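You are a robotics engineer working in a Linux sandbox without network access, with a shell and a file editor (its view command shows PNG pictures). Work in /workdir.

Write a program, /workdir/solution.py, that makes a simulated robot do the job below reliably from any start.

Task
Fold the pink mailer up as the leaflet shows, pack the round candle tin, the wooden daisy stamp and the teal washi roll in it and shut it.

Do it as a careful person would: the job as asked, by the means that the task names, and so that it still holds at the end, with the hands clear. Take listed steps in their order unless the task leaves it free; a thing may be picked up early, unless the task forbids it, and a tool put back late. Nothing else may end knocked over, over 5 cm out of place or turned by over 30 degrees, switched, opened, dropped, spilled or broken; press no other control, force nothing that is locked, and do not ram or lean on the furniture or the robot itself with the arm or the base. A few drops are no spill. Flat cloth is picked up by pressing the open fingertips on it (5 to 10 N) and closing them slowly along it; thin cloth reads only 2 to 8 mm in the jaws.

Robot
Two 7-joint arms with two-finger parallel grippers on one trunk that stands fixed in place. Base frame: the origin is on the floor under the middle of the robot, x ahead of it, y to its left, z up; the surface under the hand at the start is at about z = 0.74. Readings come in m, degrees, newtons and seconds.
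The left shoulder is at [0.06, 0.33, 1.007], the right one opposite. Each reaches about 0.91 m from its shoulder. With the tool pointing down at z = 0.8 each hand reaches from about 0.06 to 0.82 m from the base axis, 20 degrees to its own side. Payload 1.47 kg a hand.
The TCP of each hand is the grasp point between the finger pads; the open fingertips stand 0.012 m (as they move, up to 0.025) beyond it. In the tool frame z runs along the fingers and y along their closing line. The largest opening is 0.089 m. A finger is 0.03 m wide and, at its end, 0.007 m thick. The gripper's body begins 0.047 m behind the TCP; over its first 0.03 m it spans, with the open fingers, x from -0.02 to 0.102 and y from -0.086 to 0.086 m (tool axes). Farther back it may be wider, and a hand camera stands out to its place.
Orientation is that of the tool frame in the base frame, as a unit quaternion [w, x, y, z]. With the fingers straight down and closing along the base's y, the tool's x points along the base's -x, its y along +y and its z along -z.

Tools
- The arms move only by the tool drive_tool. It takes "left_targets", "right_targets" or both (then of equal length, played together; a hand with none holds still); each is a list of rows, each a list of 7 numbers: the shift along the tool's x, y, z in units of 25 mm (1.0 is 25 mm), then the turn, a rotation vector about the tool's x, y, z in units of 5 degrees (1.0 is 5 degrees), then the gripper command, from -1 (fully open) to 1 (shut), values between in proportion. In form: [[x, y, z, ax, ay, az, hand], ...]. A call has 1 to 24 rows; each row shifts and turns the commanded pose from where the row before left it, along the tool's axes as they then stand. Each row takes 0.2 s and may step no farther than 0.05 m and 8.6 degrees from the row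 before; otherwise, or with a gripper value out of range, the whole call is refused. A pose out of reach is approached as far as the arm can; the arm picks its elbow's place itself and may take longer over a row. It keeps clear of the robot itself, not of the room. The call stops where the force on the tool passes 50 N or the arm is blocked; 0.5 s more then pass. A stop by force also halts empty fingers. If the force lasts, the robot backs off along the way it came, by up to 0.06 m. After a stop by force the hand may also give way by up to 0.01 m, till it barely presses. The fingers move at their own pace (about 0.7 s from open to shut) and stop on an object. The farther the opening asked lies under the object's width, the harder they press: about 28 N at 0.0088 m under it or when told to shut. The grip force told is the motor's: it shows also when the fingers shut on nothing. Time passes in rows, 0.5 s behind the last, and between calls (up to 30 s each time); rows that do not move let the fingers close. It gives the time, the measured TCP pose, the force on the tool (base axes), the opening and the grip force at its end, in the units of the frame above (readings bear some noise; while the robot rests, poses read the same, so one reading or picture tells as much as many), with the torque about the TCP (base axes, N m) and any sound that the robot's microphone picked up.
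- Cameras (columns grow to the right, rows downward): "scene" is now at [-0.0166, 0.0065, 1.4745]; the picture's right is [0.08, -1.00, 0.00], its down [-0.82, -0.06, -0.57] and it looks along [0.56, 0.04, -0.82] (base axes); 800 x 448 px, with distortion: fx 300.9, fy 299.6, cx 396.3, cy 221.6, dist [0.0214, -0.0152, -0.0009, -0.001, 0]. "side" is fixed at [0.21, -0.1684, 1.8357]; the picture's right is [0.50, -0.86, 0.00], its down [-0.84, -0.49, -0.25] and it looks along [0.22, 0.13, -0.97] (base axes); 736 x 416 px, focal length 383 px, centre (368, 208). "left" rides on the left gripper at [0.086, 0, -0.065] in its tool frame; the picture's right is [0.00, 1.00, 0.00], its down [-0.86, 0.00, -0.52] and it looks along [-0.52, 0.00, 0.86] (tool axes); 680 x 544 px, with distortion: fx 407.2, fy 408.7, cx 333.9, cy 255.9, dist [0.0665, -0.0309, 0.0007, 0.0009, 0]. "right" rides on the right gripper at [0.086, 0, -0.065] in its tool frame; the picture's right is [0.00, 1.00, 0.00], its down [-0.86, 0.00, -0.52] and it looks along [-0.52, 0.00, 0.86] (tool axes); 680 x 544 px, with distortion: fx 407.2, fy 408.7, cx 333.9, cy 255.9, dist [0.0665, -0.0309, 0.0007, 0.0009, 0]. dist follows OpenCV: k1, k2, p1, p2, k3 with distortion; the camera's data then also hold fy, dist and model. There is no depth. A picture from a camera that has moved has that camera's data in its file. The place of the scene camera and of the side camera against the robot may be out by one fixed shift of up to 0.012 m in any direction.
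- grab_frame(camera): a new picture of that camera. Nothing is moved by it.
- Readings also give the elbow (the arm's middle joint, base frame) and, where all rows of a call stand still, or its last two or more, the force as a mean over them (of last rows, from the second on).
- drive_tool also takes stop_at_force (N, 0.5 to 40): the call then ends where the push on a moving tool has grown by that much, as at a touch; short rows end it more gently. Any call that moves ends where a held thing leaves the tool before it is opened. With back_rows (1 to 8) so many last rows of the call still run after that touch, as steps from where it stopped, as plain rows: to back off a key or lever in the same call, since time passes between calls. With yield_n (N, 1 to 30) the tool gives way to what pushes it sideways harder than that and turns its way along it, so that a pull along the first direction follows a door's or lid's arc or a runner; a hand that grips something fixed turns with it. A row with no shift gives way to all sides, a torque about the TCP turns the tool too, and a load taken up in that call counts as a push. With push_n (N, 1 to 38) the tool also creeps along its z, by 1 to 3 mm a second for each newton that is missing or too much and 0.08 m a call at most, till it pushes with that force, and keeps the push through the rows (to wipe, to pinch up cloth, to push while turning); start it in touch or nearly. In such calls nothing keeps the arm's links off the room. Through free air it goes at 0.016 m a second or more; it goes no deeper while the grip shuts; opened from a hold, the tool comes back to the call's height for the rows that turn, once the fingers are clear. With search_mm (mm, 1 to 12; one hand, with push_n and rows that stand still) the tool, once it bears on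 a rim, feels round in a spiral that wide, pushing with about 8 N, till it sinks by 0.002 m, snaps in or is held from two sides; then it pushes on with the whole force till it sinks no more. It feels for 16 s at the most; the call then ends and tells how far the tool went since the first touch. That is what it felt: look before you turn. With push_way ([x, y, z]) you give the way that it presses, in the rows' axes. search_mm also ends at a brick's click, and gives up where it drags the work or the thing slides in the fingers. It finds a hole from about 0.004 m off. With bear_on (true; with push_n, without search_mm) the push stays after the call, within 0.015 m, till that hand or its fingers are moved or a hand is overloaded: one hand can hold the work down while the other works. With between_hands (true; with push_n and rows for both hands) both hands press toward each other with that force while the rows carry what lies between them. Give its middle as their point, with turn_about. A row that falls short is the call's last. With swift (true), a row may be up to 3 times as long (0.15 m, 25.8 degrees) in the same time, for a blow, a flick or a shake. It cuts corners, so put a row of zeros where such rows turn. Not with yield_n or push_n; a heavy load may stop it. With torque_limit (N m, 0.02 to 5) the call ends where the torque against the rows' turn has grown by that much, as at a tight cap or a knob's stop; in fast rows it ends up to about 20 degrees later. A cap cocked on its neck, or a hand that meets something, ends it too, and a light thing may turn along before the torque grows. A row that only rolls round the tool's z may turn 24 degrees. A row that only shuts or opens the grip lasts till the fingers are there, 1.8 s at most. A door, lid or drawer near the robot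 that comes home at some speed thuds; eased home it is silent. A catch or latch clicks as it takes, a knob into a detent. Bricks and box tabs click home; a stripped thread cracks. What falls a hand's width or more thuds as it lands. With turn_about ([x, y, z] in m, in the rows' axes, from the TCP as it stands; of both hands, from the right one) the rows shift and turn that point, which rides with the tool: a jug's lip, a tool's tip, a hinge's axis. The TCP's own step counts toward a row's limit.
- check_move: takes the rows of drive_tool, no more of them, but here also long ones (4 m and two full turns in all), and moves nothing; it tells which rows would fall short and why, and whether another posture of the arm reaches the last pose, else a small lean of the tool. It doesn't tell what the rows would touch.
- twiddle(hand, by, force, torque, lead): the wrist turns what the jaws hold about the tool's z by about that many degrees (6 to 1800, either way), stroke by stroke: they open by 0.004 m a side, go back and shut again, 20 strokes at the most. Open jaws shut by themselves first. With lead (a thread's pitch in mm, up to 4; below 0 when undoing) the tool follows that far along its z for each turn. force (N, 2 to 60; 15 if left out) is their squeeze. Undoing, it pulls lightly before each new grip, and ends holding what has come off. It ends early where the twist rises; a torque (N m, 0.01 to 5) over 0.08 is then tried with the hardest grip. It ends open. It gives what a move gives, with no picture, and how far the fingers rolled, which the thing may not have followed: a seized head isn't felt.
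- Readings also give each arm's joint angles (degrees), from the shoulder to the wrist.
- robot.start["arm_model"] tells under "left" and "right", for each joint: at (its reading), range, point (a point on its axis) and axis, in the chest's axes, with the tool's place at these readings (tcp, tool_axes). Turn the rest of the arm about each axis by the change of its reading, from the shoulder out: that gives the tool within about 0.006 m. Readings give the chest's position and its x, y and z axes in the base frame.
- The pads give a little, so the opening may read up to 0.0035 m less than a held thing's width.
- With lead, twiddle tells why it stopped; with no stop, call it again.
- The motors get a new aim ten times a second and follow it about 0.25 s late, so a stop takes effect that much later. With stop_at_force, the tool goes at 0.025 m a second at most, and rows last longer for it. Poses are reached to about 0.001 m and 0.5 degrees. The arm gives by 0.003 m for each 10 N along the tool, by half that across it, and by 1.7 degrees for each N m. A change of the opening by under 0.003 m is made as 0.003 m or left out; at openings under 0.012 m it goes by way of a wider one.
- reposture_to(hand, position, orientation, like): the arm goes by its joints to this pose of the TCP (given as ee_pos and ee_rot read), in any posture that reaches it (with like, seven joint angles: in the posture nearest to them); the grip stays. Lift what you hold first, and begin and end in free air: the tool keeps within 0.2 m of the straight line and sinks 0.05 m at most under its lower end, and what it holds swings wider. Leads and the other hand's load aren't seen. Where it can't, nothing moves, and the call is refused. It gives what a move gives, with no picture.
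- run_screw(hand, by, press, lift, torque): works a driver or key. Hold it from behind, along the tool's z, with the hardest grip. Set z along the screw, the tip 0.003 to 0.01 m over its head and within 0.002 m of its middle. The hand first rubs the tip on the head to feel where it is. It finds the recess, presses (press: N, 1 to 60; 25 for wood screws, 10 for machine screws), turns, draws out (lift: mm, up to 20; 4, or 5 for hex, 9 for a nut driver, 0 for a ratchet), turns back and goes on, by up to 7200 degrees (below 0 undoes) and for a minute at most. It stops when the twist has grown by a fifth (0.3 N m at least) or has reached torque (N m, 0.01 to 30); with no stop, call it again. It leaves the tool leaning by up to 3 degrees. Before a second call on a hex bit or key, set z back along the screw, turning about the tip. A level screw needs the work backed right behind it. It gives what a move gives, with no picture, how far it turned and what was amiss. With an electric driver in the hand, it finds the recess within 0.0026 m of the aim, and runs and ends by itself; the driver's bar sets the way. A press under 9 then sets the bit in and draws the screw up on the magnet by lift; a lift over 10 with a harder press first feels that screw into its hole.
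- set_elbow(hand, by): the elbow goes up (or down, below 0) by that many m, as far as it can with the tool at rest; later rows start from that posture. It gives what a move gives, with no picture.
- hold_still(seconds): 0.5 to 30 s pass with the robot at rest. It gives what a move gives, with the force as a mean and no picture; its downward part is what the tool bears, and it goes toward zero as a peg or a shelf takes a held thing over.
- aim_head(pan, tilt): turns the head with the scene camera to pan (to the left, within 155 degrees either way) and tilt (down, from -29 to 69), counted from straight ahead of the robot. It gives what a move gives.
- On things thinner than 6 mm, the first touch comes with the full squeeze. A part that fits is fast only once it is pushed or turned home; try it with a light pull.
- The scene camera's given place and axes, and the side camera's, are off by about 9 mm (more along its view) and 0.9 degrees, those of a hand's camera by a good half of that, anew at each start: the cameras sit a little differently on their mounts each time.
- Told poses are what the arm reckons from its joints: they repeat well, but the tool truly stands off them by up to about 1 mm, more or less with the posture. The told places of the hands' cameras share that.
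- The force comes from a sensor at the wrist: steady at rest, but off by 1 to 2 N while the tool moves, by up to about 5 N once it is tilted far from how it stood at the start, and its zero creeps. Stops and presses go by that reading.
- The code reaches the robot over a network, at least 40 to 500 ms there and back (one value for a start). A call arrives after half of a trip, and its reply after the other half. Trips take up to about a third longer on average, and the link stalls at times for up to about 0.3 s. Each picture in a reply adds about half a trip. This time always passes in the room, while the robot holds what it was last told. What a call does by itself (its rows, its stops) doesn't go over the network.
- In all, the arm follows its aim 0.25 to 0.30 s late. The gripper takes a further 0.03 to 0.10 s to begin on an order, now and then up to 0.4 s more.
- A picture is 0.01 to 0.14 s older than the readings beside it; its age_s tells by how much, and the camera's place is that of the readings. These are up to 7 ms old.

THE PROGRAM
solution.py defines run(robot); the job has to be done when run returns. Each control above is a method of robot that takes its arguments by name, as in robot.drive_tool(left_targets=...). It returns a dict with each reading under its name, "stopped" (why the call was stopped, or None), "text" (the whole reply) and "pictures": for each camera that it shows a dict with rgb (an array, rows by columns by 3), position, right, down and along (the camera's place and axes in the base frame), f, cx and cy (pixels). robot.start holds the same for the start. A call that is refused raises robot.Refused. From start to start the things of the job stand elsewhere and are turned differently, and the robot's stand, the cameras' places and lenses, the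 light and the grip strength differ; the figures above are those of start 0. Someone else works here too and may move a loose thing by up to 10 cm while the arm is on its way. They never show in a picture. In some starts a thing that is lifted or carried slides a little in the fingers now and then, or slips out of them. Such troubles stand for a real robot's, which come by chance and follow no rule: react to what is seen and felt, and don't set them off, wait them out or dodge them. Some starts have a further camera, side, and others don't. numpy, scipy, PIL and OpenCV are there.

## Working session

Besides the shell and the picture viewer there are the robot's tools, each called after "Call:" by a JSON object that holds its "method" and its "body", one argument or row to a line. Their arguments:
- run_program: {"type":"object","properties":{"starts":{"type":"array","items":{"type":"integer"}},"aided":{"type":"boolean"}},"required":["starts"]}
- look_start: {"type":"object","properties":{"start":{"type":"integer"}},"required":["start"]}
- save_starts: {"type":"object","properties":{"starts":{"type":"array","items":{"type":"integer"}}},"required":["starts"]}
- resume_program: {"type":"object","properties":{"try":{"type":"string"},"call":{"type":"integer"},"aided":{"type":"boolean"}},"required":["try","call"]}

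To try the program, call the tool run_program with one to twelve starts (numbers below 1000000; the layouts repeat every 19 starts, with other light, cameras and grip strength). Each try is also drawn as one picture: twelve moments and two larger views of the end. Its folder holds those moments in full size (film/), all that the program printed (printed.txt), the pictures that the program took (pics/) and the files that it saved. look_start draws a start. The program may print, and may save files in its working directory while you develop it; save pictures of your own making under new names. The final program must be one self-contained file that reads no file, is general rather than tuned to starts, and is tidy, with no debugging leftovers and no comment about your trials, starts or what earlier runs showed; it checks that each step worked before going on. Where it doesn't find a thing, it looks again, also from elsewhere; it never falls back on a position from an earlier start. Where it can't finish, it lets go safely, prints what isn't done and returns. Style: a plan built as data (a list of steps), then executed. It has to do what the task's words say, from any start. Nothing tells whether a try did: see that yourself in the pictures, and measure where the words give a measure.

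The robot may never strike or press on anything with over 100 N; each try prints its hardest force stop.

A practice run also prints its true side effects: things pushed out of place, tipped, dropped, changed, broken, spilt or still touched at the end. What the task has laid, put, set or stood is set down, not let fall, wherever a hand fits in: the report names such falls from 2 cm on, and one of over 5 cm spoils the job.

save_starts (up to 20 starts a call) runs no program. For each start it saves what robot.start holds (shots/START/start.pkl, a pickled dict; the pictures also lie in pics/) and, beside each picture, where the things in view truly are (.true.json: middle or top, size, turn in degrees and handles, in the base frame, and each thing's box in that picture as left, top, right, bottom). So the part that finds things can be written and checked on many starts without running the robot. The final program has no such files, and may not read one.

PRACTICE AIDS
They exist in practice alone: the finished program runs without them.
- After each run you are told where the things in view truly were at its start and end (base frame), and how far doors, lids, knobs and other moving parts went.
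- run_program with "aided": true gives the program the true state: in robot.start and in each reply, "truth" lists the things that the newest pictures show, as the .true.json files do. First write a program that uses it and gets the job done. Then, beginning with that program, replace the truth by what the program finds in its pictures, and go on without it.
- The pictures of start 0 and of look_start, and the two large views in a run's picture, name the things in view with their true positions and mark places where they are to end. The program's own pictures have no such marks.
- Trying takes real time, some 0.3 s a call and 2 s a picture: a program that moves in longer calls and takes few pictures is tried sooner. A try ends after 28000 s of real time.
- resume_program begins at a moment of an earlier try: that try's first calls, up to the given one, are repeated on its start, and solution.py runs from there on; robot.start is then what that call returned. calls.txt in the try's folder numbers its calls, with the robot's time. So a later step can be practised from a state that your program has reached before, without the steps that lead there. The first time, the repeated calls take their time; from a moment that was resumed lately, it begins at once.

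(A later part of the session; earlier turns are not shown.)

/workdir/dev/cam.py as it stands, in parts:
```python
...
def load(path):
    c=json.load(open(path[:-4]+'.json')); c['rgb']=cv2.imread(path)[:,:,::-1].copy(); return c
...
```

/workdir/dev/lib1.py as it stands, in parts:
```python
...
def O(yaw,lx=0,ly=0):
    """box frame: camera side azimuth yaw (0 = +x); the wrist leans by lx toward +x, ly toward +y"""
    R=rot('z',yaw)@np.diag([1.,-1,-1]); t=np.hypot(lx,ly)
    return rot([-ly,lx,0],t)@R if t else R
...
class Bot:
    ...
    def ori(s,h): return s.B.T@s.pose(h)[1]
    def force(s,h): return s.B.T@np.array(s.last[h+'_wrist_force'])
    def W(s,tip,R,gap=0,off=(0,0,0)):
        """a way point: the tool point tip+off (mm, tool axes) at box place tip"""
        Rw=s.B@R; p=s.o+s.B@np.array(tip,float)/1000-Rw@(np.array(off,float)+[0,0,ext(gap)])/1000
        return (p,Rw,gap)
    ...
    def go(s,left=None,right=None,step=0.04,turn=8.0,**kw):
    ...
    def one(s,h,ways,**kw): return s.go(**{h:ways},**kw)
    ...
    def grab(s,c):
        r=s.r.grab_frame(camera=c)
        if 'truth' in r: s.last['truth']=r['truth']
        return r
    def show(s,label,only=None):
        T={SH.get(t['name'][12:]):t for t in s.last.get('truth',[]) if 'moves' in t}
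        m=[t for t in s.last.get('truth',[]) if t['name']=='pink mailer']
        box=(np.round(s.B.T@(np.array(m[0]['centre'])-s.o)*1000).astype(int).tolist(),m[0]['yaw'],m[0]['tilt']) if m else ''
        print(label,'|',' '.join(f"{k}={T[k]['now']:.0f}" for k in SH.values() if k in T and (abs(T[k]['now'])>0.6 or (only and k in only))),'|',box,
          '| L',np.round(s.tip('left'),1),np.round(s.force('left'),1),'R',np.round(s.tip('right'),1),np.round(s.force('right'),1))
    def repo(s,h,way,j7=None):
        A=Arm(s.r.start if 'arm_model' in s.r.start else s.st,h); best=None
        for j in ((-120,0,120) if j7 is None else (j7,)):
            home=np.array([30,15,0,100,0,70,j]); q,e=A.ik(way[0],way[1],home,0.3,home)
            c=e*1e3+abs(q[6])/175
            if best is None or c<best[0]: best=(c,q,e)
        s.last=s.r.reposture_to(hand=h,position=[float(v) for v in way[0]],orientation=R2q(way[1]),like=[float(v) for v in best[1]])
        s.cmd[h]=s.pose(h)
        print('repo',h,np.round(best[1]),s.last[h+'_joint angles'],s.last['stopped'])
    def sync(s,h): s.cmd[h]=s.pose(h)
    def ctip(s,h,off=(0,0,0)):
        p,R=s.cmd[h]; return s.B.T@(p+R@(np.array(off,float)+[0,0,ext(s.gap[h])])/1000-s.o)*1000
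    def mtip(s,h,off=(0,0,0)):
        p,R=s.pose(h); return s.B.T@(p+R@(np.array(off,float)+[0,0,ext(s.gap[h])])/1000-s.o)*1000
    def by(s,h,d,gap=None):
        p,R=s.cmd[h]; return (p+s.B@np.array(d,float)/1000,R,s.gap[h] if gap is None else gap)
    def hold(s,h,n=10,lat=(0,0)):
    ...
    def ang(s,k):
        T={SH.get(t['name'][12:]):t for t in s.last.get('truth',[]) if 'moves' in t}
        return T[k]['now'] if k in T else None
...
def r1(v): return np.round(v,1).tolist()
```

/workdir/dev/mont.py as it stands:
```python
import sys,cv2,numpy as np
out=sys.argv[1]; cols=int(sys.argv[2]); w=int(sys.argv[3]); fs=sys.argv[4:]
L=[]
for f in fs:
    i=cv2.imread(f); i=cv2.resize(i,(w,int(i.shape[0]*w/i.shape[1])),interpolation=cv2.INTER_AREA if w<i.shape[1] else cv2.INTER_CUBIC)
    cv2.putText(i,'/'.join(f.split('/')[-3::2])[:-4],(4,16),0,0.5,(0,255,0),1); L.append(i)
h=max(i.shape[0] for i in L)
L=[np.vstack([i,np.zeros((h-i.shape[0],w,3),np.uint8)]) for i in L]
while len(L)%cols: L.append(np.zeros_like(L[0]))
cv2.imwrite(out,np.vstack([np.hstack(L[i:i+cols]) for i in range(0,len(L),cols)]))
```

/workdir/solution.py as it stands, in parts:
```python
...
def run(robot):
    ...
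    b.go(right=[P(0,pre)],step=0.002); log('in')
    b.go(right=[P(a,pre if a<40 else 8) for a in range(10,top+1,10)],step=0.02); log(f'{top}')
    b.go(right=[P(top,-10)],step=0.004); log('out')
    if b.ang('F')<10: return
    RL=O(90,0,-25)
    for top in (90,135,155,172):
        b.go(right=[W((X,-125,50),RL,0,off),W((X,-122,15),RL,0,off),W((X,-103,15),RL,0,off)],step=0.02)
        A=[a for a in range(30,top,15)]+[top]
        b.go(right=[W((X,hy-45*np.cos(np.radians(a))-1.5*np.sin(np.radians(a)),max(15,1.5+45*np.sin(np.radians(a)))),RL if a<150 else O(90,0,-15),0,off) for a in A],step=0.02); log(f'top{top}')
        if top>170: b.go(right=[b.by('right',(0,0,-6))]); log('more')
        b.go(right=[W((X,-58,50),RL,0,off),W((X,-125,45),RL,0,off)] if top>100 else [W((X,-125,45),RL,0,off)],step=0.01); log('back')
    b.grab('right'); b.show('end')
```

Call:
{"method": "run_program", "body": {
  "starts": [10],
  "aided": true
}}

```text
start 10: the program ran to its end; ended at 45 s after 23 calls; force stops 0; side effects: wj mailer is still touched; picture: runs/019_start10/film.png
truly, at the start (base frame, m): pink mailer middle [0.484, -0.014, 0.741], turned -90.0 degrees; round candle tin middle [0.559, -0.463, 0.751], turned 125.0 degrees; pink mailer inside top [0.488, -0.014, 0.743], turned -90.0 degrees; wooden daisy stamp middle [0.558, 0.318, 0.749], turned 98.0 degrees; washi roll middle [0.74, -0.199, 0.748], turned 161.0 degrees; pink mailer left outer wall middle [0.483, 0.114, 0.741], turned to -0.0 degrees (shut 90.0, open 0.0); pink mailer left wall top middle [0.483, 0.146, 0.741], turned to 0.0 degrees (shut 90.0, open 0.0); pink mailer left front ear middle [0.399, 0.106, 0.741], turned to -0.0 degrees (shut 90.0, open 0.0); pink mailer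 left inner wall middle [0.483, 0.178, 0.741], turned to 0.0 degrees (shut 90.0, open 0.0); pink mailer right inner wall middle [0.485, -0.205, 0.741], turned to 0.0 degrees (shut 90.0, open 0.0); washi roll middle [0.47, 0.26, 0.748], turned 0.0 degrees; pink mailer left back ear middle [0.567, 0.106, 0.741], turned to 0.0 degrees (shut 90.0, open 0.0); pink mailer right wall top middle [0.484, -0.174, 0.741], turned to 0.0 degrees (shut 90.0, open 0.0); pink mailer right front ear middle [0.4, -0.134, 0.741], turned to -0.0 degrees (shut 90.0, open 0.0); pink mailer front wall middle [0.399, -0.014, 0.741], turned to 0.0 degrees (shut 90.0, open 0.0); pink mailer right outer wall middle [0.484, -0.141, 0.741], turned to -0.0 degrees (shut 90.0, open 0.0)
truly, at the end (base frame, m): pink mailer middle [0.489, -0.014, 0.741], turned -88.0 degrees; round candle tin middle [0.559, -0.463, 0.751], turned 125.0 degrees; pink mailer inside top [0.493, -0.013, 0.743], turned -88.0 degrees; wooden daisy stamp middle [0.558, 0.318, 0.749], turned 98.0 degrees; washi roll middle [0.74, -0.199, 0.748], turned 161.0 degrees; pink mailer back wall middle [0.574, -0.01, 0.742], turned to 0.0 degrees (shut 90.0, open 0.0); pink mailer front wall middle [0.403, -0.017, 0.742], turned to 0.0 degrees (shut 90.0, open 0.0); pink mailer left outer wall middle [0.483, 0.114, 0.742], turned to 0.0 degrees (shut 90.0, open 0.0); pink mailer left back ear middle [0.568, 0.11, 0.742], turned to 0.1 degrees (shut 90.0, open 0.0); pink mailer right front ear middle [0.409, -0.137, 0.742], turned to 0.0 degrees (shut 90.0, open 0.0); pink mailer left wall top middle [0.482, 0.146, 0.742], turned to -0.0 degrees (shut 90.0, open 0.0); pink mailer lid middle [0.658, -0.007, 0.742], turned to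 -0.0 degrees (shut 90.0, open 0.0); pink mailer left front ear middle [0.399, 0.103, 0.742], turned to 0.0 degrees (shut 90.0, open 0.0); pink mailer left lid wing middle [0.654, 0.102, 0.742], turned to 0.0 degrees (shut 90.0, open 0.0); pink mailer left inner wall middle [0.481, 0.178, 0.742], turned to -0.0 degrees (shut 90.0, open 0.0); pink mailer right outer wall middle [0.494, -0.141, 0.742], turned to 0.1 degrees (shut 90.0, open 0.0)
truly, parts that move: pink mailer left outer wall turns from 90 (shut) to 0 (open) degrees: -0 at the start, -0 to 0.1 on the way, 0 at the end; pink mailer left wall top turns from 90 (shut) to 0 (open) degrees: 0 at the start, 0 to 0 on the way, -0 at the end; pink mailer left front ear turns from 90 (shut) to 0 (open) degrees: -0 at the start, -0 to -0 on the way, 0 at the end; pink mailer left inner wall turns from 90 (shut) to 0 (open) degrees: 0 at the start, 0 to 0 on the way, -0 at the end; pink mailer right inner wall turns from 90 (shut) to 0 (open) degrees: 0 at the start, 0 to 0 on the way, 0 at the end; pink mailer left back ear turns from 90 (shut) to 0 (open) degrees: 0 at the start, 0 to 0.1 on the way, 0.1 at the end; pink mailer right wall top turns from 90 (shut) to 0 (open) degrees: 0 at the start, 0 to 0 on the way, 0 at the end; pink mailer right front ear turns from 90 (shut) to 0 (open) degrees: -0 at the start, -0 to -0 on the way, 0 at the end
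repo right [ 23.  -5.  -7. 124.  -1.  60. 106.] [29.1, -5.1, -13.4, 124.8, -1.4, 60.0, 106.4] None
repo left [ 30.   2.  -0.  99.   0.  79. 120.] [38.1, 1.8, -8.2, 98.8, 0.1, 79.3, 119.9] None
   hold [-0.3 -1.9 31.1]
hold |  | ([0, 0, 1], -90.0, 0) | L [-24.6  28.7  11. ] [ 1.5  2.8 32. ] R [  35.1 -134.6    4.9] [-0.1 -0.3  0.1]
in F 0.0 cmd [35.0, -103.0, 0.2] [35.8, -111.7, -0.5] [2.0, -15.2, 7.0] rel -1.9
60 F 0.0 cmd [35.0, -81.2, 47.2] [34.9, -81.2, 47.3] [-0.2, -0.5, 0.0] rel 45.9
out F 0.0 cmd [35.0, -90.3, 53.5] [34.6, -90.3, 53.0] [-0.3, 0.0, -0.1] rel 51.5
```

```bash
cd /workdir; D=runs/019_start10; ls $D/pics/*left.png; python3 dev/mont.py v/a.png 2 680 $(ls $D/pics/*left.png | tail -4)
```

```text
runs/019_start10/pics/000_left.png
runs/019_start10/pics/009_left.png
runs/019_start10/pics/011_left.png
runs/019_start10/pics/013_left.png
runs/019_start10/pics/016_left.png
```

View /workdir/v/a.png

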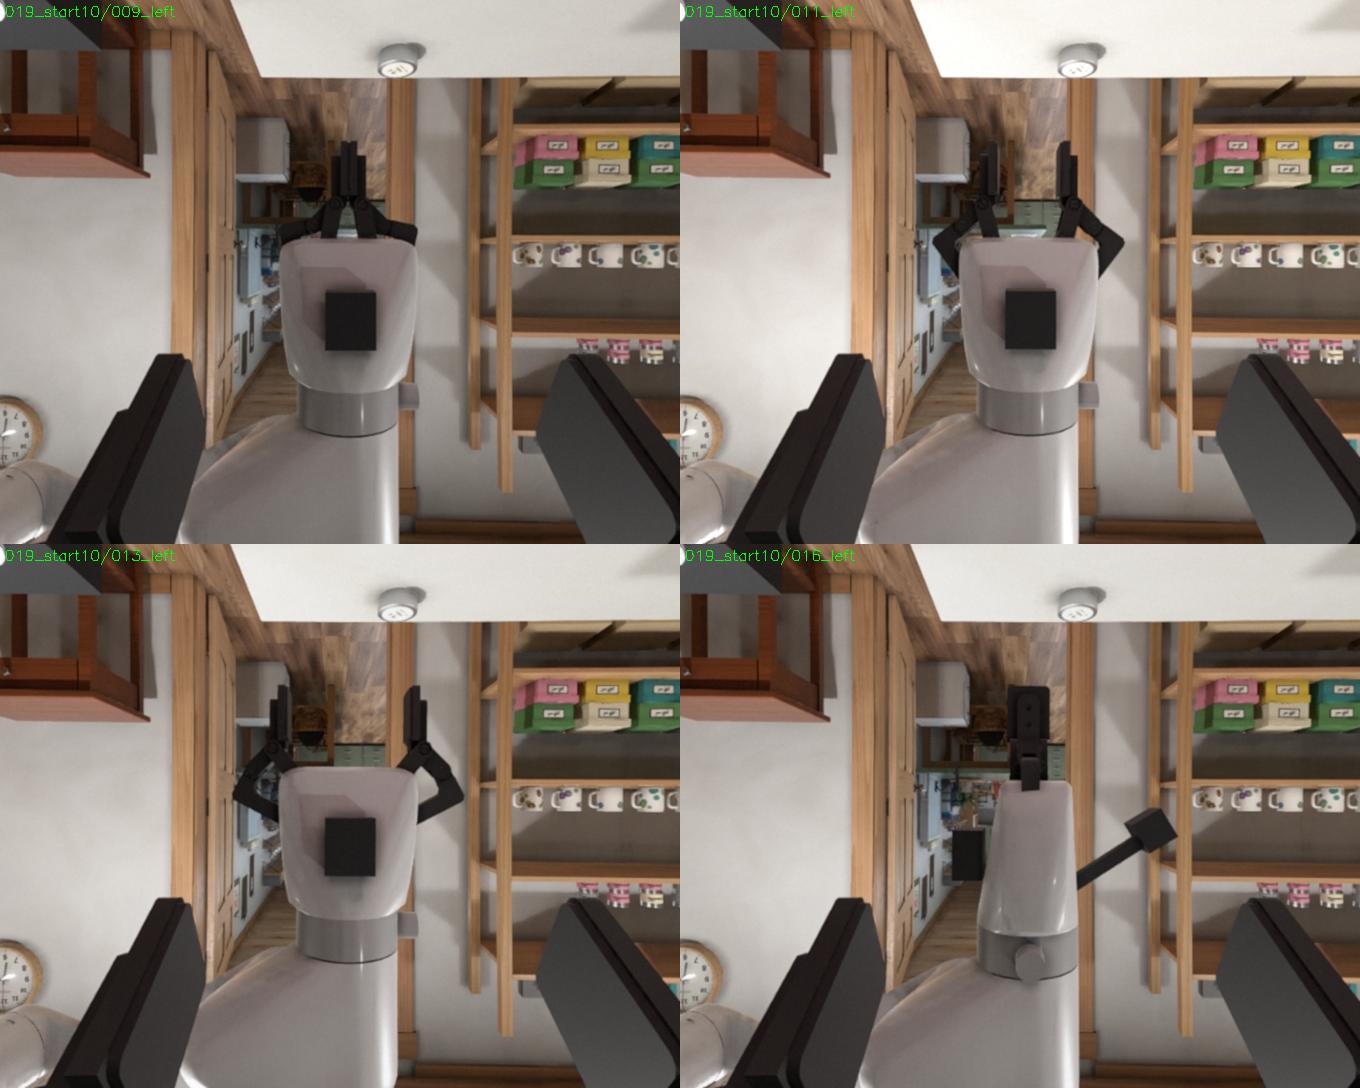

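```bash
cd /workdir; python3 - <<'E'
import pickle
st=pickle.load(open('shots/10/start.pkl','rb'))
d={k:st[k] for k in ('arm_model','chest position','chest axes')}
import json
open('dev/st10.py','w').write('ST10='+json.dumps(d,default=lambda o:o.tolist())+'\n')
print(json.dumps(d['arm_model']['right'],default=lambda o:o.tolist()))
E
cat >> dev/lib1.py <<'E'
def lift(b,h,edge,u,L,N,top,yaw,name=None,da=10):
    """friction lift; edge: point on the edge, u: outward direction; yaw: camera azimuth"""
    u=np.array([*u,0.]); e=np.array([*edge,0.]); R=O(yaw); off=(-15*np.sign(R[:,0]@u),0,0); W=b.W; Z=np.array([0,0,1.])
    b.one(h,[W(e+7*u+50*Z,R,0,off),W(e+7*u+6*Z,R,0,off)]); b.sync(h); f0=b.force(h)
    b.one(h,[b.by(h,(0,0,-12))],step=0.001,stop_at_force=3)
    z0=b.mtip(h,off)[2]+0.3*(b.force(h)-f0)[2]
    b.one(h,[W(e+7*u+(z0+2)*Z,R,0,off),W(e+6*u+(z0+0.3)*Z,R,0,off)])
    s=-2.
    for i in range(4):
        b.one(h,[W(e+s*u+(z0+0.3)*Z,R,0,off)],step=0.002); f=(b.force(h)-f0); m=b.mtip(h,off)
        print('   in',r1(s),r1(m),r1(f),'z0',r1(z0))
        if f@u>N-1: break
        s-=min(5,(N-f@u)/1.7)
    c=e+((m-e)@u-L)*u; pre=(m-e)@u-s
    P=lambda a,p:W(c+(L-p)*np.cos(np.radians(a))*u+(z0+0.3+(L-p*0.45)*np.sin(np.radians(a)))*Z,R,0,off)
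    b.one(h,[P(a,pre) for a in np.linspace(0,top,int(np.ceil(top/da))+1)[1:]])
    print('   top',r1(b.mtip(h,off)),r1(b.force(h)-f0)); b.show('lifted')
    b.one(h,[P(top,-10)],step=0.004); b.show('released')
E
cat > dev/mk.sh <<'E'
#!/bin/bash
# usage: dev/mk.sh files... < run
cd /workdir; cat dev/st10.py "$@" - > solution.py
E
chmod +x dev/mk.sh; sed -i 's/else s.st,h)/else ST10,h)/' dev/lib1.py
dev/mk.sh dev/lib1.py <<'E'
def run(robot):
    b=Bot(robot); W=b.W
    b.repo('right',W((200,-100,190),O(90)))
    b.repo('left',W((-50,30,200),O(180)))
    RR=O(90); off=(15,0,0); X=25
    b.go(left=[W((15,35,60),O(180,-20,25)),W((15,35,20),O(180,-20,25))])
    b.hold('left',33,(0,-4)); b.show('hold'); b.grab('left')
    L=57.5; hy=-56.5
    def log(l):
        e=b.ang('F'); m=b.mtip('right',off)
        print(l,'F',e,'cmd',r1(b.ctip('right',off)),r1(m),r1(b.force('right')))
    lift(b,'right',(X,-114),(0,-1),L,11,60,90); b.grab('right')
    if b.ang('F')<10: return
    RL=O(90,0,-25)
    for top in (90,135,155,172):
        b.go(right=[W((X,-125,50),RL,0,off),W((X,-122,15),RL,0,off),W((X,-103,15),RL,0,off)],step=0.02)
        A=[a for a in range(30,top,15)]+[top]
        b.go(right=[W((X,hy-45*np.cos(np.radians(a))-1.5*np.sin(np.radians(a)),max(15,1.5+45*np.sin(np.radians(a)))),RL if a<150 else O(90,0,-15),0,off) for a in A],step=0.02); log(f'top{top}')
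        if top>170: b.go(right=[b.by('right',(0,0,-4))]); log('more')
        b.go(right=[W((X,-58,50),RL,0,off),W((X,-125,45),RL,0,off)] if top>100 else [W((X,-125,45),RL,0,off)],step=0.01); log('back')
    b.grab('right'); b.show('end')
E
```

```text
{"at": [84.22, -49.14, -52.92, 127.82, -37.23, 87.71, -135.0], "range": [[-175.0, 175.0], [-116.0, 118.0], [-175.0, 175.0], [-3.0, 181.0], [-175.0, 175.0], [-95.0, 178.0], [-175.0, 175.0]], "point": [[0.06, -0.33, 0.0], [0.06, -0.33, 0.0], [0.0377, -0.5505, 0.1917], [0.0814, -0.5341, 0.2156], [0.3579, -0.3229, 0.2633], [0.3579, -0.3229, 0.2633], [0.4115, -0.2692, 0.1662]], "axis": [[0.0, 0.0, 1.0], [-0.9949, 0.1007, 0.0], [-0.0762, -0.7525, 0.6542], [-0.5472, 0.58, 0.6034], [0.7051, 0.7079, -0.041], [-0.7086, 0.7057, -0.0014], [0.0003, -0.0017, -1.0]], "slides": [false, false, false, false, false, false, false], "tcp": [0.4116, -0.2694, 0.0164], "tool_axes": [[-1.0, -0.0021, -0.0002], [-0.0021, 1.0, -0.0017], [0.0003, -0.0017, -1.0]]}
```

Call:
{"method": "run_program", "body": {
  "starts": [10],
  "aided": true
}}

```text
start 10: the program crashed; ended at 0 s after 0 calls; force stops 0; side effects: none; picture: runs/020_start10/film.png
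truly, at the start (base frame, m): pink mailer middle [0.484, -0.014, 0.741], turned -90.0 degrees; round candle tin middle [0.559, -0.463, 0.751], turned 125.0 degrees; pink mailer inside top [0.488, -0.014, 0.743], turned -90.0 degrees; wooden daisy stamp middle [0.558, 0.318, 0.749], turned 98.0 degrees; washi roll middle [0.74, -0.199, 0.748], turned 161.0 degrees; pink mailer left outer wall middle [0.483, 0.114, 0.741], turned to -0.0 degrees (shut 90.0, open 0.0); pink mailer left wall top middle [0.483, 0.146, 0.741], turned to 0.0 degrees (shut 90.0, open 0.0); pink mailer left front ear middle [0.399, 0.106, 0.741], turned to -0.0 degrees (shut 90.0, open 0.0); pink mailer left inner wall middle [0.483, 0.178, 0.741], turned to 0.0 degrees (shut 90.0, open 0.0); pink mailer right inner wall middle [0.485, -0.205, 0.741], turned to 0.0 degrees (shut 90.0, open 0.0); washi roll middle [0.47, 0.26, 0.748], turned 0.0 degrees; pink mailer left back ear middle [0.567, 0.106, 0.741], turned to 0.0 degrees (shut 90.0, open 0.0); pink mailer right wall top middle [0.484, -0.174, 0.741], turned to 0.0 degrees (shut 90.0, open 0.0); pink mailer right front ear middle [0.4, -0.134, 0.741], turned to -0.0 degrees (shut 90.0, open 0.0); pink mailer front wall middle [0.399, -0.014, 0.741], turned to 0.0 degrees (shut 90.0, open 0.0); pink mailer right outer wall middle [0.484, -0.141, 0.741], turned to -0.0 degrees (shut 90.0, open 0.0)
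truly, at the end (base frame, m): pink mailer middle [0.484, -0.014, 0.741], turned -90.0 degrees; round candle tin middle [0.559, -0.463, 0.751], turned 125.0 degrees; pink mailer inside top [0.488, -0.014, 0.743], turned -90.0 degrees; wooden daisy stamp middle [0.558, 0.318, 0.749], turned 98.0 degrees; washi roll middle [0.74, -0.199, 0.748], turned 161.0 degrees; pink mailer left outer wall middle [0.483, 0.114, 0.741], turned to -0.0 degrees (shut 90.0, open 0.0); pink mailer left wall top middle [0.483, 0.146, 0.741], turned to 0.0 degrees (shut 90.0, open 0.0); pink mailer left front ear middle [0.399, 0.106, 0.741], turned to -0.0 degrees (shut 90.0, open 0.0); pink mailer left inner wall middle [0.483, 0.178, 0.741], turned to 0.0 degrees (shut 90.0, open 0.0); pink mailer right inner wall middle [0.485, -0.205, 0.741], turned to 0.0 degrees (shut 90.0, open 0.0); washi roll middle [0.47, 0.26, 0.748], turned 0.0 degrees; pink mailer left back ear middle [0.567, 0.106, 0.741], turned to 0.0 degrees (shut 90.0, open 0.0); pink mailer right wall top middle [0.484, -0.174, 0.741], turned to 0.0 degrees (shut 90.0, open 0.0); pink mailer right front ear middle [0.4, -0.134, 0.741], turned to -0.0 degrees (shut 90.0, open 0.0); pink mailer front wall middle [0.399, -0.014, 0.741], turned to 0.0 degrees (shut 90.0, open 0.0); pink mailer right outer wall middle [0.484, -0.141, 0.741], turned to -0.0 degrees (shut 90.0, open 0.0)
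truly, parts that move: pink mailer left outer wall turns from 90 (shut) to 0 (open) degrees: -0 at the start, -0 to -0 on the way, -0 at the end; pink mailer left wall top turns from 90 (shut) to 0 (open) degrees: 0 at the start, 0 to 0 on the way, 0 at the end; pink mailer left front ear turns from 90 (shut) to 0 (open) degrees: -0 at the start, -0 to -0 on the way, -0 at the end; pink mailer left inner wall turns from 90 (shut) to 0 (open) degrees: 0 at the start, 0 to 0 on the way, 0 at the end; pink mailer right inner wall turns from 90 (shut) to 0 (open) degrees: 0 at the start, 0 to 0 on the way, 0 at the end; pink mailer left back ear turns from 90 (shut) to 0 (open) degrees: 0 at the start, 0 to 0 on the way, 0 at the end; pink mailer right wall top turns from 90 (shut) to 0 (open) degrees: 0 at the start, 0 to 0 on the way, 0 at the end; pink mailer right front ear turns from 90 (shut) to 0 (open) degrees: -0 at the start, -0 to -0 on the way, -0 at the end
~~~~~~~~~~~~^^^^^^^^^^^^^^^
  File "<frozen runpy>", line 294, in run_path
  File "<frozen runpy>", line 98, in _run_module_code
  File "<frozen runpy>", line 88, in _run_code
  File "solution.py", line 1, in <module>
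    ST10={"arm_model": {"left": {"at": [50.72, -9.08, -21.58, 117.43, -3.52, 71.15, -149.53], "range": [[-175.0, 175.0], [-116.0, 118.0], [-175.0, 175.0], [-3.0, 181.0], [-175.0, 175.0], [-95.0, 178.0], [-175.0, 175.0]], "point": [[0.06, 0.33, 0.0], [0.06, 0.33, 0.0], [0.0307, 0.3658, 0.2893], [0.0762, 0.3407, 0.297], [0.3793, 0.1674, 0.259], [0.3793, 0.1674, 0.259], [0.4446, 0.1289, 0.1619]], "axis": [[0.0, 0.0, -1.0], [0.7741, 0.6331, 0.0], [0.0999, -0.1221, -0.9875], [0.4899, 0.8698, -0.058], [-0.8147, 0.4805, 0.3247], [0.5081, 0.8613, 0.0001], [0.0014, -0.001, 1.0]], "slides": [false, false, false, false, false, false, false], "tcp": [0.4444, 0.1291, 0.0121], "tool_axes": [[-1.0, 0.0011, 0.0014], [0.0011, 1.0, 0.001], [-0.0014, 0.001, -1.0]]}, "right": {"at": [84.22, -49.14, -52.92, 127.82, -37.23, 87.71, -135.0], "range": [[-175.0, 175.0], [-116.0, 118.0], [-175.0, 175.0], [-3.0, 181.0], [-175.0, 175.0], [-95.0, 178.0], [-175.0, 175.0]], "point": [[0.06, -0.33, 0.0], [0.06, -0.33, 0.0], [0.0377, -0.5505, 0.1917], [0.0814, -0.5341, 0.2156], [0.3579, -0.3229, 0.2633], [0.3579, -0.3229, 0.2633], [0.4115, -0.2692, 0.1662]], "axis": [[0.0, 0.0, 1.0], [-0.9949, 0.1007, 0.0], [-0.0762, -0.7525, 0.6542], [-0.5472, 0.58, 0.6034], [0.7051, 0.7079, -0.041], [-0.7086, 0.7057, -0.0014], [0.0003, -0.0017, -1.0]], "slides": [false, false, false, false, false, false, false], "tcp": [0.4116, -0.2694, 0.0164], "tool_axes": [[-1.0, -0.0021, -0.0002], [-0.0021, 1.0, -0.0017], [0.0003, -0.0017, -1.0]]}}, "chest position": [-0.0, -0.0001, 1.0069], "chest axes": [[1.0, 0.0, 0.0], [0.0, 1.0, 0.0], [0.0, 0.0, 1.0]]}
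                                                                                                                                                                                                                                                                                                                                                                                                                                                                                                                                                                                                             ^^^^^
NameError: name 'false' is not defined. Did you mean: 'False'?
```

```bash
cd /workdir; sed -i 's/false/False/g' dev/st10.py solution.py; python3 -c "import solution"
```

```text
(no output)
```

Call:
{"method": "run_program", "body": {
  "starts": [10],
  "aided": true
}}

```text
start 10: the program ran to its end; ended at 33 s after 16 calls; force stops 0; side effects: wj mailer is still touched; picture: runs/021_start10/film.png
truly, at the start (base frame, m): pink mailer middle [0.484, -0.014, 0.741], turned -90.0 degrees; round candle tin middle [0.559, -0.463, 0.751], turned 125.0 degrees; pink mailer inside top [0.488, -0.014, 0.743], turned -90.0 degrees; wooden daisy stamp middle [0.558, 0.318, 0.749], turned 98.0 degrees; washi roll middle [0.74, -0.199, 0.748], turned 161.0 degrees; pink mailer left outer wall middle [0.483, 0.114, 0.741], turned to -0.0 degrees (shut 90.0, open 0.0); pink mailer left wall top middle [0.483, 0.146, 0.741], turned to 0.0 degrees (shut 90.0, open 0.0); pink mailer left front ear middle [0.399, 0.106, 0.741], turned to -0.0 degrees (shut 90.0, open 0.0); pink mailer left inner wall middle [0.483, 0.178, 0.741], turned to 0.0 degrees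 (shut 90.0, open 0.0); pink mailer right inner wall middle [0.485, -0.205, 0.741], turned to 0.0 degrees (shut 90.0, open 0.0); washi roll middle [0.47, 0.26, 0.748], turned 0.0 degrees; pink mailer left back ear middle [0.567, 0.106, 0.741], turned to 0.0 degrees (shut 90.0, open 0.0); pink mailer right wall top middle [0.484, -0.174, 0.741], turned to 0.0 degrees (shut 90.0, open 0.0); pink mailer right front ear middle [0.4, -0.134, 0.741], turned to -0.0 degrees (shut 90.0, open 0.0); pink mailer front wall middle [0.399, -0.014, 0.741], turned to 0.0 degrees (shut 90.0, open 0.0); pink mailer right outer wall middle [0.484, -0.141, 0.741], turned to -0.0 degrees (shut 90.0, open 0.0)
truly, at the end (base frame, m): pink mailer middle [0.485, -0.014, 0.741], turned -89.0 degrees; round candle tin middle [0.559, -0.463, 0.751], turned 125.0 degrees; pink mailer inside top [0.489, -0.014, 0.743], turned -89.0 degrees; wooden daisy stamp middle [0.558, 0.318, 0.749], turned 98.0 degrees; washi roll middle [0.74, -0.199, 0.748], turned 161.0 degrees; pink mailer back wall middle [0.571, -0.013, 0.742], turned to 0.0 degrees (shut 90.0, open 0.0); pink mailer front wall middle [0.4, -0.015, 0.742], turned to 0.1 degrees (shut 90.0, open 0.0); pink mailer right back ear middle [0.57, -0.133, 0.742], turned to 0.0 degrees (shut 90.0, open 0.0); pink mailer right front ear middle [0.402, -0.135, 0.742], turned to 0.0 degrees (shut 90.0, open 0.0); pink mailer lid middle [0.654, -0.012, 0.742], turned to -0.0 degrees (shut 90.0, open 0.0); pink mailer right outer wall middle [0.486, -0.142, 0.742], turned to 0.0 degrees (shut 90.0, open 0.0); pink mailer left back ear middle [0.568, 0.107, 0.742], turned to 0.0 degrees (shut 90.0, open 0.0); pink mailer left outer wall middle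 [0.484, 0.113, 0.742], turned to 0.1 degrees (shut 90.0, open 0.0); pink mailer right wall top middle [0.487, -0.174, 0.742], turned to -0.0 degrees (shut 90.0, open 0.0); pink mailer left front ear middle [0.4, 0.105, 0.742], turned to 0.0 degrees (shut 90.0, open 0.0); pink mailer right lid wing middle [0.656, -0.121, 0.742], turned to 0.0 degrees (shut 90.0, open 0.0)
truly, parts that move: pink mailer left outer wall turns from 90 (shut) to 0 (open) degrees: -0 at the start, -0 to 0.1 on the way, 0.1 at the end; pink mailer left wall top turns from 90 (shut) to 0 (open) degrees: 0 at the start, 0 to 0 on the way, 0 at the end; pink mailer left front ear turns from 90 (shut) to 0 (open) degrees: -0 at the start, -0 to -0 on the way, 0 at the end; pink mailer left inner wall turns from 90 (shut) to 0 (open) degrees: 0 at the start, 0 to 0 on the way, 0 at the end; pink mailer right inner wall turns from 90 (shut) to 0 (open) degrees: 0 at the start, 0 to 0 on the way, 0 at the end; pink mailer left back ear turns from 90 (shut) to 0 (open) degrees: 0 at the start, 0 to 0 on the way, 0 at the end; pink mailer right wall top turns from 90 (shut) to 0 (open) degrees: 0 at the start, 0 to 0 on the way, -0 at the end; pink mailer right front ear turns from 90 (shut) to 0 (open) degrees: -0 at the start, -0 to -0 on the way, 0 at the end
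repo right [ 24. -24.  -4. 142.  -2.  62.  21.] [24.9, -24.0, -4.7, 142.3, -2.3, 61.5, 21.8] None
repo left [ 32.  14.   1. 100.  -0.  66. 123.] [34.4, 13.5, -1.6, 100.7, 0.4, 65.7, 122.7] None
   hold [-1.5 -0.5 33.4]
hold |  | ([0, 0, 1], -90.0, 0) | L [14.2 35.4  7.5] [ 0.7  2.6 33.5] R [ 199.8 -100.7  202.1] [-0.1 -0.2 -0.1]
   in -2.0 [24.5, -115.1, -0.6] [-0.0, -6.4, 2.7] z0 -0.2
   in -4.7 [24.5, -115.0, -0.6] [-0.1, -9.7, 4.2] z0 -0.2
   in -5.5 [24.5, -115.0, -0.5] [-0.1, -11.4, 4.9] z0 -0.2
   top [24.8, -82.8, 47.3] [0.1, 0.1, 0.1]
lifted |  | ([0, 1, 1], -89.0, 0) | L [14.1 35.9  7.5] [ 0.5  3.1 33.4] R [ 24.8 -97.8  47.2] [-0.  -0.2  0. ]
released |  | ([0, 1, 1], -89.0, 0) | L [14.1 35.9  7.5] [ 0.5  3.  33.4] R [  24.3 -106.6   53. ] [-0.2 -0.1 -0.1]
```

```bash
cd /workdir; dev/mk.sh dev/lib1.py <<'E'
def run(robot):
    b=Bot(robot); W=b.W
    b.repo('right',W((200,-100,190),O(90)))
    b.repo('left',W((-50,30,200),O(180)))
    off=(15,0,0); X=25
    b.go(left=[W((15,35,60),O(180,-20,25)),W((15,35,20),O(180,-20,25))])
    b.hold('left',35,(0,-4)); b.show('hold'); b.grab('left')
    L=57.5; hy=-56.5
    def log(l):
        e=b.ang('F'); m=b.mtip('right',off); f=b.force('right'); c,s=np.cos(np.radians(e)),np.sin(np.radians(e))
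        print(l,'F',e,r1(m[1:]),r1(f[1:]),'rel',r1((m[2]-1.45)*c+(m[1]-hy)*s),'N,T',r1([-f[1]*c+f[2]*s,-f[1]*s-f[2]*c]),'tilt',r1(np.degrees(b.ori('right')[1,2])))
    for lean,pre,z in ((0,9,0.4),(-3,9,1.4),(6,9,0.2)):
        RR=O(90,0,lean); print('lean',lean)
        P=lambda a,pre:W((X,hy-(L-pre)*np.cos(np.radians(a)),z+(L-pre*0.4)*np.sin(np.radians(a))),RR,0,off)
        b.go(right=[W((X,-121,30),RR,0,off),W((X,-121,z),RR,0,off)],step=0.02)
        b.go(right=[P(0,pre)],step=0.002); log('in')
        for a in (4,7,10,12,14,16,18,22,30,45):
            b.go(right=[P(a,pre)]); log(a)
            if a>5 and b.ang('F')<2: break
        else: return
E
```

```text
(no output)
```

Call:
{"method": "run_program", "body": {
  "starts": [10],
  "aided": true
}}

```text
start 10: the program ran to its end; ended at 53 s after 35 calls; force stops 0; side effects: wj mailer is still touched; picture: runs/022_start10/film.png
truly, at the start (base frame, m): pink mailer middle [0.484, -0.014, 0.741], turned -90.0 degrees; round candle tin middle [0.559, -0.463, 0.751], turned 125.0 degrees; pink mailer inside top [0.488, -0.014, 0.743], turned -90.0 degrees; wooden daisy stamp middle [0.558, 0.318, 0.749], turned 98.0 degrees; washi roll middle [0.74, -0.199, 0.748], turned 161.0 degrees; pink mailer left outer wall middle [0.483, 0.114, 0.741], turned to -0.0 degrees (shut 90.0, open 0.0); pink mailer left wall top middle [0.483, 0.146, 0.741], turned to 0.0 degrees (shut 90.0, open 0.0); pink mailer left front ear middle [0.399, 0.106, 0.741], turned to -0.0 degrees (shut 90.0, open 0.0); pink mailer left inner wall middle [0.483, 0.178, 0.741], turned to 0.0 degrees (shut 90.0, open 0.0); pink mailer right inner wall middle [0.485, -0.205, 0.741], turned to 0.0 degrees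 (shut 90.0, open 0.0); washi roll middle [0.47, 0.26, 0.748], turned 0.0 degrees; pink mailer left back ear middle [0.567, 0.106, 0.741], turned to 0.0 degrees (shut 90.0, open 0.0); pink mailer right wall top middle [0.484, -0.174, 0.741], turned to 0.0 degrees (shut 90.0, open 0.0); pink mailer right front ear middle [0.4, -0.134, 0.741], turned to -0.0 degrees (shut 90.0, open 0.0); pink mailer front wall middle [0.399, -0.014, 0.741], turned to 0.0 degrees (shut 90.0, open 0.0); pink mailer right outer wall middle [0.484, -0.141, 0.741], turned to -0.0 degrees (shut 90.0, open 0.0)
truly, at the end (base frame, m): pink mailer middle [0.485, -0.014, 0.741], turned -89.0 degrees; round candle tin middle [0.559, -0.463, 0.751], turned 125.0 degrees; pink mailer inside top [0.489, -0.014, 0.743], turned -89.0 degrees; wooden daisy stamp middle [0.558, 0.318, 0.749], turned 98.0 degrees; washi roll middle [0.74, -0.199, 0.748], turned 161.0 degrees; pink mailer back wall middle [0.57, -0.013, 0.742], turned to 0.0 degrees (shut 90.0, open 0.0); pink mailer front wall middle [0.399, -0.015, 0.742], turned to 0.0 degrees (shut 90.0, open 0.0); pink mailer right front ear middle [0.402, -0.135, 0.742], turned to 0.0 degrees (shut 90.0, open 0.0); pink mailer right back ear middle [0.57, -0.133, 0.742], turned to 0.0 degrees (shut 90.0, open 0.0); pink mailer lid middle [0.654, -0.012, 0.742], turned to -0.0 degrees (shut 90.0, open 0.0); pink mailer right outer wall middle [0.486, -0.141, 0.742], turned to 0.0 degrees (shut 90.0, open 0.0); pink mailer left back ear middle [0.568, 0.107, 0.742], turned to 0.0 degrees (shut 90.0, open 0.0); pink mailer left outer wall middle [0.483, 0.114, 0.742], turned to 0.0 degrees (shut 90.0, open 0.0); pink mailer left front ear middle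 [0.399, 0.105, 0.742], turned to 0.0 degrees (shut 90.0, open 0.0); pink mailer right wall top middle [0.486, -0.174, 0.742], turned to -0.0 degrees (shut 90.0, open 0.0); pink mailer right lid wing middle [0.656, -0.12, 0.742], turned to 0.0 degrees (shut 90.0, open 0.0)
truly, parts that move: pink mailer left outer wall turns from 90 (shut) to 0 (open) degrees: -0 at the start, -0 to -0 on the way, 0 at the end; pink mailer left wall top turns from 90 (shut) to 0 (open) degrees: 0 at the start, 0 to 0 on the way, 0 at the end; pink mailer left front ear turns from 90 (shut) to 0 (open) degrees: -0 at the start, -0 to -0 on the way, 0 at the end; pink mailer left inner wall turns from 90 (shut) to 0 (open) degrees: 0 at the start, 0 to 0 on the way, 0 at the end; pink mailer right inner wall turns from 90 (shut) to 0 (open) degrees: 0 at the start, 0 to 0 on the way, 0 at the end; pink mailer left back ear turns from 90 (shut) to 0 (open) degrees: 0 at the start, 0 to 0 on the way, 0 at the end; pink mailer right wall top turns from 90 (shut) to 0 (open) degrees: 0 at the start, 0 to 0 on the way, -0 at the end; pink mailer right front ear turns from 90 (shut) to 0 (open) degrees: -0 at the start, -0 to -0 on the way, 0 at the end
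repo right [ 24. -24.  -4. 142.  -2.  62.  21.] [25.0, -23.9, -4.9, 142.2, -2.3, 61.6, 21.6] None
repo left [ 32.  14.   1. 100.  -0.  66. 123.] [34.3, 13.7, -1.6, 100.2, 0.4, 66.1, 122.8] None
   hold [-0.7 -1.1 34.9]
hold |  | ([0, 0, 1], -90.0, 0) | L [15.  35.2  7.6] [ 1.   3.9 35. ] R [ 200.6 -100.5  202. ] [-0.2 -0.3  0. ]
lean 0
in F -0.0 [-115.2, -0.0] [-15.2, 6.1] rel -1.5 N,T [15.2, -6.1] tilt -0.8
4 F 0.9 [-115.3, 0.9] [-12.8, -0.6] rel -1.4 N,T [12.8, 0.8] tilt -1.0
7 F 3.8 [-115.1, 3.6] [-12.1, -1.1] rel -1.7 N,T [12.0, 1.9] tilt -1.0
10 F 6.7 [-114.4, 6.9] [-13.3, -1.2] rel -1.3 N,T [13.1, 2.7] tilt -1.1
12 F 8.6 [-114.2, 9.0] [-12.4, -1.4] rel -1.1 N,T [12.1, 3.2] tilt -1.0
14 F 10.5 [-113.9, 10.6] [-12.5, -1.3] rel -1.4 N,T [12.1, 3.6] tilt -1.0
16 F 11.4 [-113.6, 11.3] [-12.8, -1.9] rel -1.6 N,T [12.2, 4.4] tilt -1.0
18 F 13.0 [-113.1, 13.0] [-13.4, -1.5] rel -1.5 N,T [12.7, 4.5] tilt -1.1
22 F 0.1 [-102.9, 20.8] [-0.3, 0.1] rel 19.3 N,T [0.3, -0.1] tilt 0.0
lean -3
in F -0.0 [-114.7, 1.1] [-16.1, 6.4] rel -0.4 N,T [16.1, -6.4] tilt 2.2
4 F 1.0 [-114.4, 2.3] [-13.8, -0.6] rel -0.1 N,T [13.8, 0.8] tilt 1.9
7 F 3.3 [-114.4, 4.5] [-13.4, -1.3] rel -0.3 N,T [13.3, 2.1] tilt 1.9
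10 F 5.7 [-113.7, 6.9] [-13.6, -1.1] rel -0.2 N,T [13.4, 2.4] tilt 1.9
12 F 7.4 [-113.6, 8.7] [-13.7, -0.9] rel -0.1 N,T [13.5, 2.7] tilt 1.9
14 F 9.1 [-113.5, 10.5] [-13.5, -1.3] rel -0.1 N,T [13.1, 3.4] tilt 1.9
16 F 10.8 [-113.1, 12.1] [-13.3, -1.2] rel -0.1 N,T [12.8, 3.7] tilt 1.9
18 F 13.7 [-112.3, 14.9] [-13.0, -1.7] rel -0.1 N,T [12.2, 4.7] tilt 1.9
22 F 0.0 [-102.5, 21.5] [-0.4, 0.0] rel 20.1 N,T [0.4, 0.0] tilt 3.0
lean 6
in F -0.0 [-114.5, 0.7] [-13.6, 5.5] rel -0.8 N,T [13.6, -5.5] tilt -7.0
4 F 0.6 [-114.2, 1.2] [-11.6, -0.3] rel -0.9 N,T [11.6, 0.4] tilt -7.0
7 F 2.7 [-114.5, 3.3] [-12.6, -0.6] rel -0.9 N,T [12.6, 1.2] tilt -7.1
10 F 5.7 [-114.2, 6.2] [-12.0, -0.9] rel -1.0 N,T [11.9, 2.1] tilt -7.1
12 F 7.7 [-113.9, 8.2] [-12.1, -1.3] rel -1.0 N,T [11.8, 2.9] tilt -7.1
14 F 9.6 [-113.5, 10.1] [-11.9, -1.4] rel -1.0 N,T [11.5, 3.4] tilt -7.1
16 F 0.0 [-105.1, 15.5] [-0.5, -0.2] rel 14.1 N,T [0.5, 0.2] tilt -6.1
```

```bash
cd /workdir; dev/mk.sh dev/lib1.py <<'E'
def run(robot):
    b=Bot(robot); W=b.W
    b.repo('right',W((200,-100,190),O(90)))
    b.repo('left',W((-50,30,200),O(180)))
    RR=O(90); off=(15,0,0); X=25
    b.go(left=[W((20,35,60),O(180,-20,25)),W((20,35,20),O(180,-20,25))])
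    b.hold('left',36,(0,-9)); b.show('hold'); b.grab('left')
    L=57.5; hy=-56.5
    def log(l):
        e=b.ang('F'); m=b.mtip('right',off)
        print(l,'F',e,'cmd',r1(b.ctip('right',off)),r1(m),r1(b.force('right')))
    lift(b,'right',(X,-114),(0,-1),L,22,50,90); b.grab('right')
    if b.ang('F')<10: return
    RL=O(90,0,-25)
    for top in (90,135,155,172):
        b.go(right=[W((X,-125,50),RL,0,off),W((X,-122,15),RL,0,off),W((X,-108,15),RL,0,off)],step=0.02)
        A=[a for a in range(30,top,15)]+[top]
        b.go(right=[W((X,hy-47*np.cos(np.radians(a))-1.5*np.sin(np.radians(a)),max(15,1.5+47*np.sin(np.radians(a)))),RL if a<150 else O(90,0,-15),0,off) for a in A],step=0.02); log(f'top{top}')
        if top>170: b.go(right=[b.by('right',(0,0,-4))]); log('more')
        b.go(right=[W((X,-58,50),RL,0,off),W((X,-125,45),RL,0,off)] if top>100 else [W((X,-125,45),RL,0,off)],step=0.01); log('back')
    b.grab('right'); b.show('end')
E
```

```text
(no output)
```

Call:
{"method": "run_program", "body": {
  "starts": [10],
  "aided": true
}}

```text
start 10: the program ran to its end; ended at 63 s after 30 calls; force stops 0; side effects: wj mailer is still touched; picture: runs/023_start10/film.png
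truly, at the start (base frame, m): pink mailer middle [0.484, -0.014, 0.741], turned -90.0 degrees; round candle tin middle [0.559, -0.463, 0.751], turned 125.0 degrees; pink mailer inside top [0.488, -0.014, 0.743], turned -90.0 degrees; wooden daisy stamp middle [0.558, 0.318, 0.749], turned 98.0 degrees; washi roll middle [0.74, -0.199, 0.748], turned 161.0 degrees; pink mailer left outer wall middle [0.483, 0.114, 0.741], turned to -0.0 degrees (shut 90.0, open 0.0); pink mailer left wall top middle [0.483, 0.146, 0.741], turned to 0.0 degrees (shut 90.0, open 0.0); pink mailer left front ear middle [0.399, 0.106, 0.741], turned to -0.0 degrees (shut 90.0, open 0.0); pink mailer left inner wall middle [0.483, 0.178, 0.741], turned to 0.0 degrees (shut 90.0, open 0.0); pink mailer right inner wall middle [0.485, -0.205, 0.741], turned to 0.0 degrees (shut 90.0, open 0.0); washi roll middle [0.47, 0.26, 0.748], turned 0.0 degrees; pink mailer left back ear middle [0.567, 0.106, 0.741], turned to 0.0 degrees (shut 90.0, open 0.0); pink mailer right wall top middle [0.484, -0.174, 0.741], turned to 0.0 degrees (shut 90.0, open 0.0); pink mailer right front ear middle [0.4, -0.134, 0.741], turned to -0.0 degrees (shut 90.0, open 0.0); pink mailer front wall middle [0.399, -0.014, 0.741], turned to 0.0 degrees (shut 90.0, open 0.0); pink mailer right outer wall middle [0.484, -0.141, 0.741], turned to -0.0 degrees (shut 90.0, open 0.0)
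truly, at the end (base frame, m): pink mailer middle [0.485, -0.014, 0.741], turned -89.0 degrees; round candle tin middle [0.559, -0.463, 0.751], turned 125.0 degrees; pink mailer inside top [0.489, -0.014, 0.743], turned -89.0 degrees; wooden daisy stamp middle [0.558, 0.318, 0.749], turned 98.0 degrees; washi roll middle [0.74, -0.199, 0.748], turned 161.0 degrees; pink mailer back wall middle [0.571, -0.012, 0.742], turned to 0.0 degrees (shut 90.0, open 0.0); pink mailer front wall middle [0.427, -0.015, 0.77], turned to 86.2 degrees (shut 90.0, open 0.0); pink mailer right back ear middle [0.572, -0.132, 0.742], turned to 0.0 degrees (shut 90.0, open 0.0); pink mailer right front ear middle [0.414, -0.13, 0.768], turned to -36.4 degrees (shut 90.0, open 0.0); pink mailer right outer wall middle [0.487, -0.141, 0.742], turned to 0.0 degrees (shut 90.0, open 0.0); pink mailer lid middle [0.655, -0.011, 0.742], turned to -0.0 degrees (shut 90.0, open 0.0); pink mailer left back ear middle [0.568, 0.107, 0.742], turned to 0.1 degrees (shut 90.0, open 0.0); pink mailer left outer wall middle [0.483, 0.114, 0.741], turned to 0.0 degrees (shut 90.0, open 0.0); pink mailer right wall top middle [0.488, -0.174, 0.742], turned to -0.0 degrees (shut 90.0, open 0.0); pink mailer left front ear middle [0.411, 0.1, 0.768], turned to -36.4 degrees (shut 90.0, open 0.0); pink mailer right lid wing middle [0.658, -0.119, 0.742], turned to 0.0 degrees (shut 90.0, open 0.0)
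truly, parts that move: pink mailer left outer wall turns from 90 (shut) to 0 (open) degrees: -0 at the start, -0 to 0.1 on the way, 0 at the end; pink mailer left wall top turns from 90 (shut) to 0 (open) degrees: 0 at the start, 0 to 0 on the way, 0 at the end; pink mailer left front ear turns from 90 (shut) to 0 (open) degrees: -0 at the start, -76.3 to -0 on the way, -36.4 at the end; pink mailer left inner wall turns from 90 (shut) to 0 (open) degrees: 0 at the start, 0 to 0 on the way, 0 at the end; pink mailer right inner wall turns from 90 (shut) to 0 (open) degrees: 0 at the start, 0 to 0 on the way, 0 at the end; pink mailer left back ear turns from 90 (shut) to 0 (open) degrees: 0 at the start, 0 to 0.1 on the way, 0.1 at the end; pink mailer right wall top turns from 90 (shut) to 0 (open) degrees: 0 at the start, 0 to 0 on the way, -0 at the end; pink mailer right front ear turns from 90 (shut) to 0 (open) degrees: -0 at the start, -76.3 to -0 on the way, -36.4 at the end
repo right [ 24. -24.  -4. 142.  -2.  62.  21.] [25.0, -23.9, -4.9, 142.2, -2.3, 61.6, 21.6] None
repo left [ 32.  14.   1. 100.  -0.  66. 123.] [34.3, 13.7, -1.6, 100.2, 0.4, 66.1, 122.8] None
   hold [ 0.1  1.8 35. ]
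hold |  | ([0, 0, 1], -90.0, 0) | L [20.3 34.7  7.5] [ 1.3  6.6 36.3] R [ 200.6 -100.4  202. ] [-0.1  0.  -0.1]
   in -2.0 [24.6, -115.4, -0.6] [-0.1, -6.5, 2.6] z0 -0.4
   in -7.0 [24.6, -115.3, -0.6] [0.4, -15.3, 6.6] z0 -0.4
   in -10.9 [24.7, -115.3, -0.6] [1.3, -22.3, 9.7] z0 -0.4
   top [25.6, -96.2, 41.3] [4.1, -18.6, 12.9]
lifted | F=46 | ([0, 2, 1], -89.0, 0) | L [19.2 35.6  7.6] [ 0.2  7.4 35.2] R [  25.8 -111.2   41.6] [  3.9 -19.   12.8]
released | F=19 | ([0, 2, 1], -89.0, 0) | L [19.2 35.7  7.5] [ 0.   6.5 36.2] R [  24.1 -115.9   46.9] [-0.1 -0.1 -0.2]
top90 F 86.0 cmd [25.0, -58.0, 48.5] [24.0, -60.1, 48.3] [-0.4, -4.5, 0.5]
back F 41.4 cmd [25.0, -125.0, 45.0] [24.8, -124.9, 45.2] [-0.2, 0.0, -0.1]
top135 F 133.6 cmd [25.0, -24.3, 34.7] [23.6, -23.4, 36.4] [-1.5, -2.7, 2.4]
back F 67.3 cmd [25.0, -125.0, 45.0] [25.1, -124.7, 44.5] [-0.2, 0.0, -0.1]
top155 F 146.3 cmd [25.0, -14.5, 21.4] [23.2, -17.1, 27.8] [3.5, -12.1, 15.3]
back F 75.8 cmd [25.0, -125.0, 45.0] [24.8, -124.9, 44.7] [-0.0, -0.1, -0.2]
top172 F 154.0 cmd [25.0, -10.2, 15.0] [24.0, -14.6, 22.0] [5.2, -14.8, 17.1]
more F 160.7 cmd [25.0, -10.2, 11.0] [23.8, -12.6, 17.1] [4.2, -12.9, 15.0]
back F 86.2 cmd [25.0, -125.0, 45.0] [24.8, -125.1, 45.0] [-0.3, 0.1, 0.5]
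end | F=86 eLF=-36 eRF=-36 | ([0, 1, 1], -89.0, 0) | L [19.2 35.4  7.5] [-0.5  5.9 36.8] R [  24.8 -138.7   38.7] [-0.3  0.1  0.5]
```

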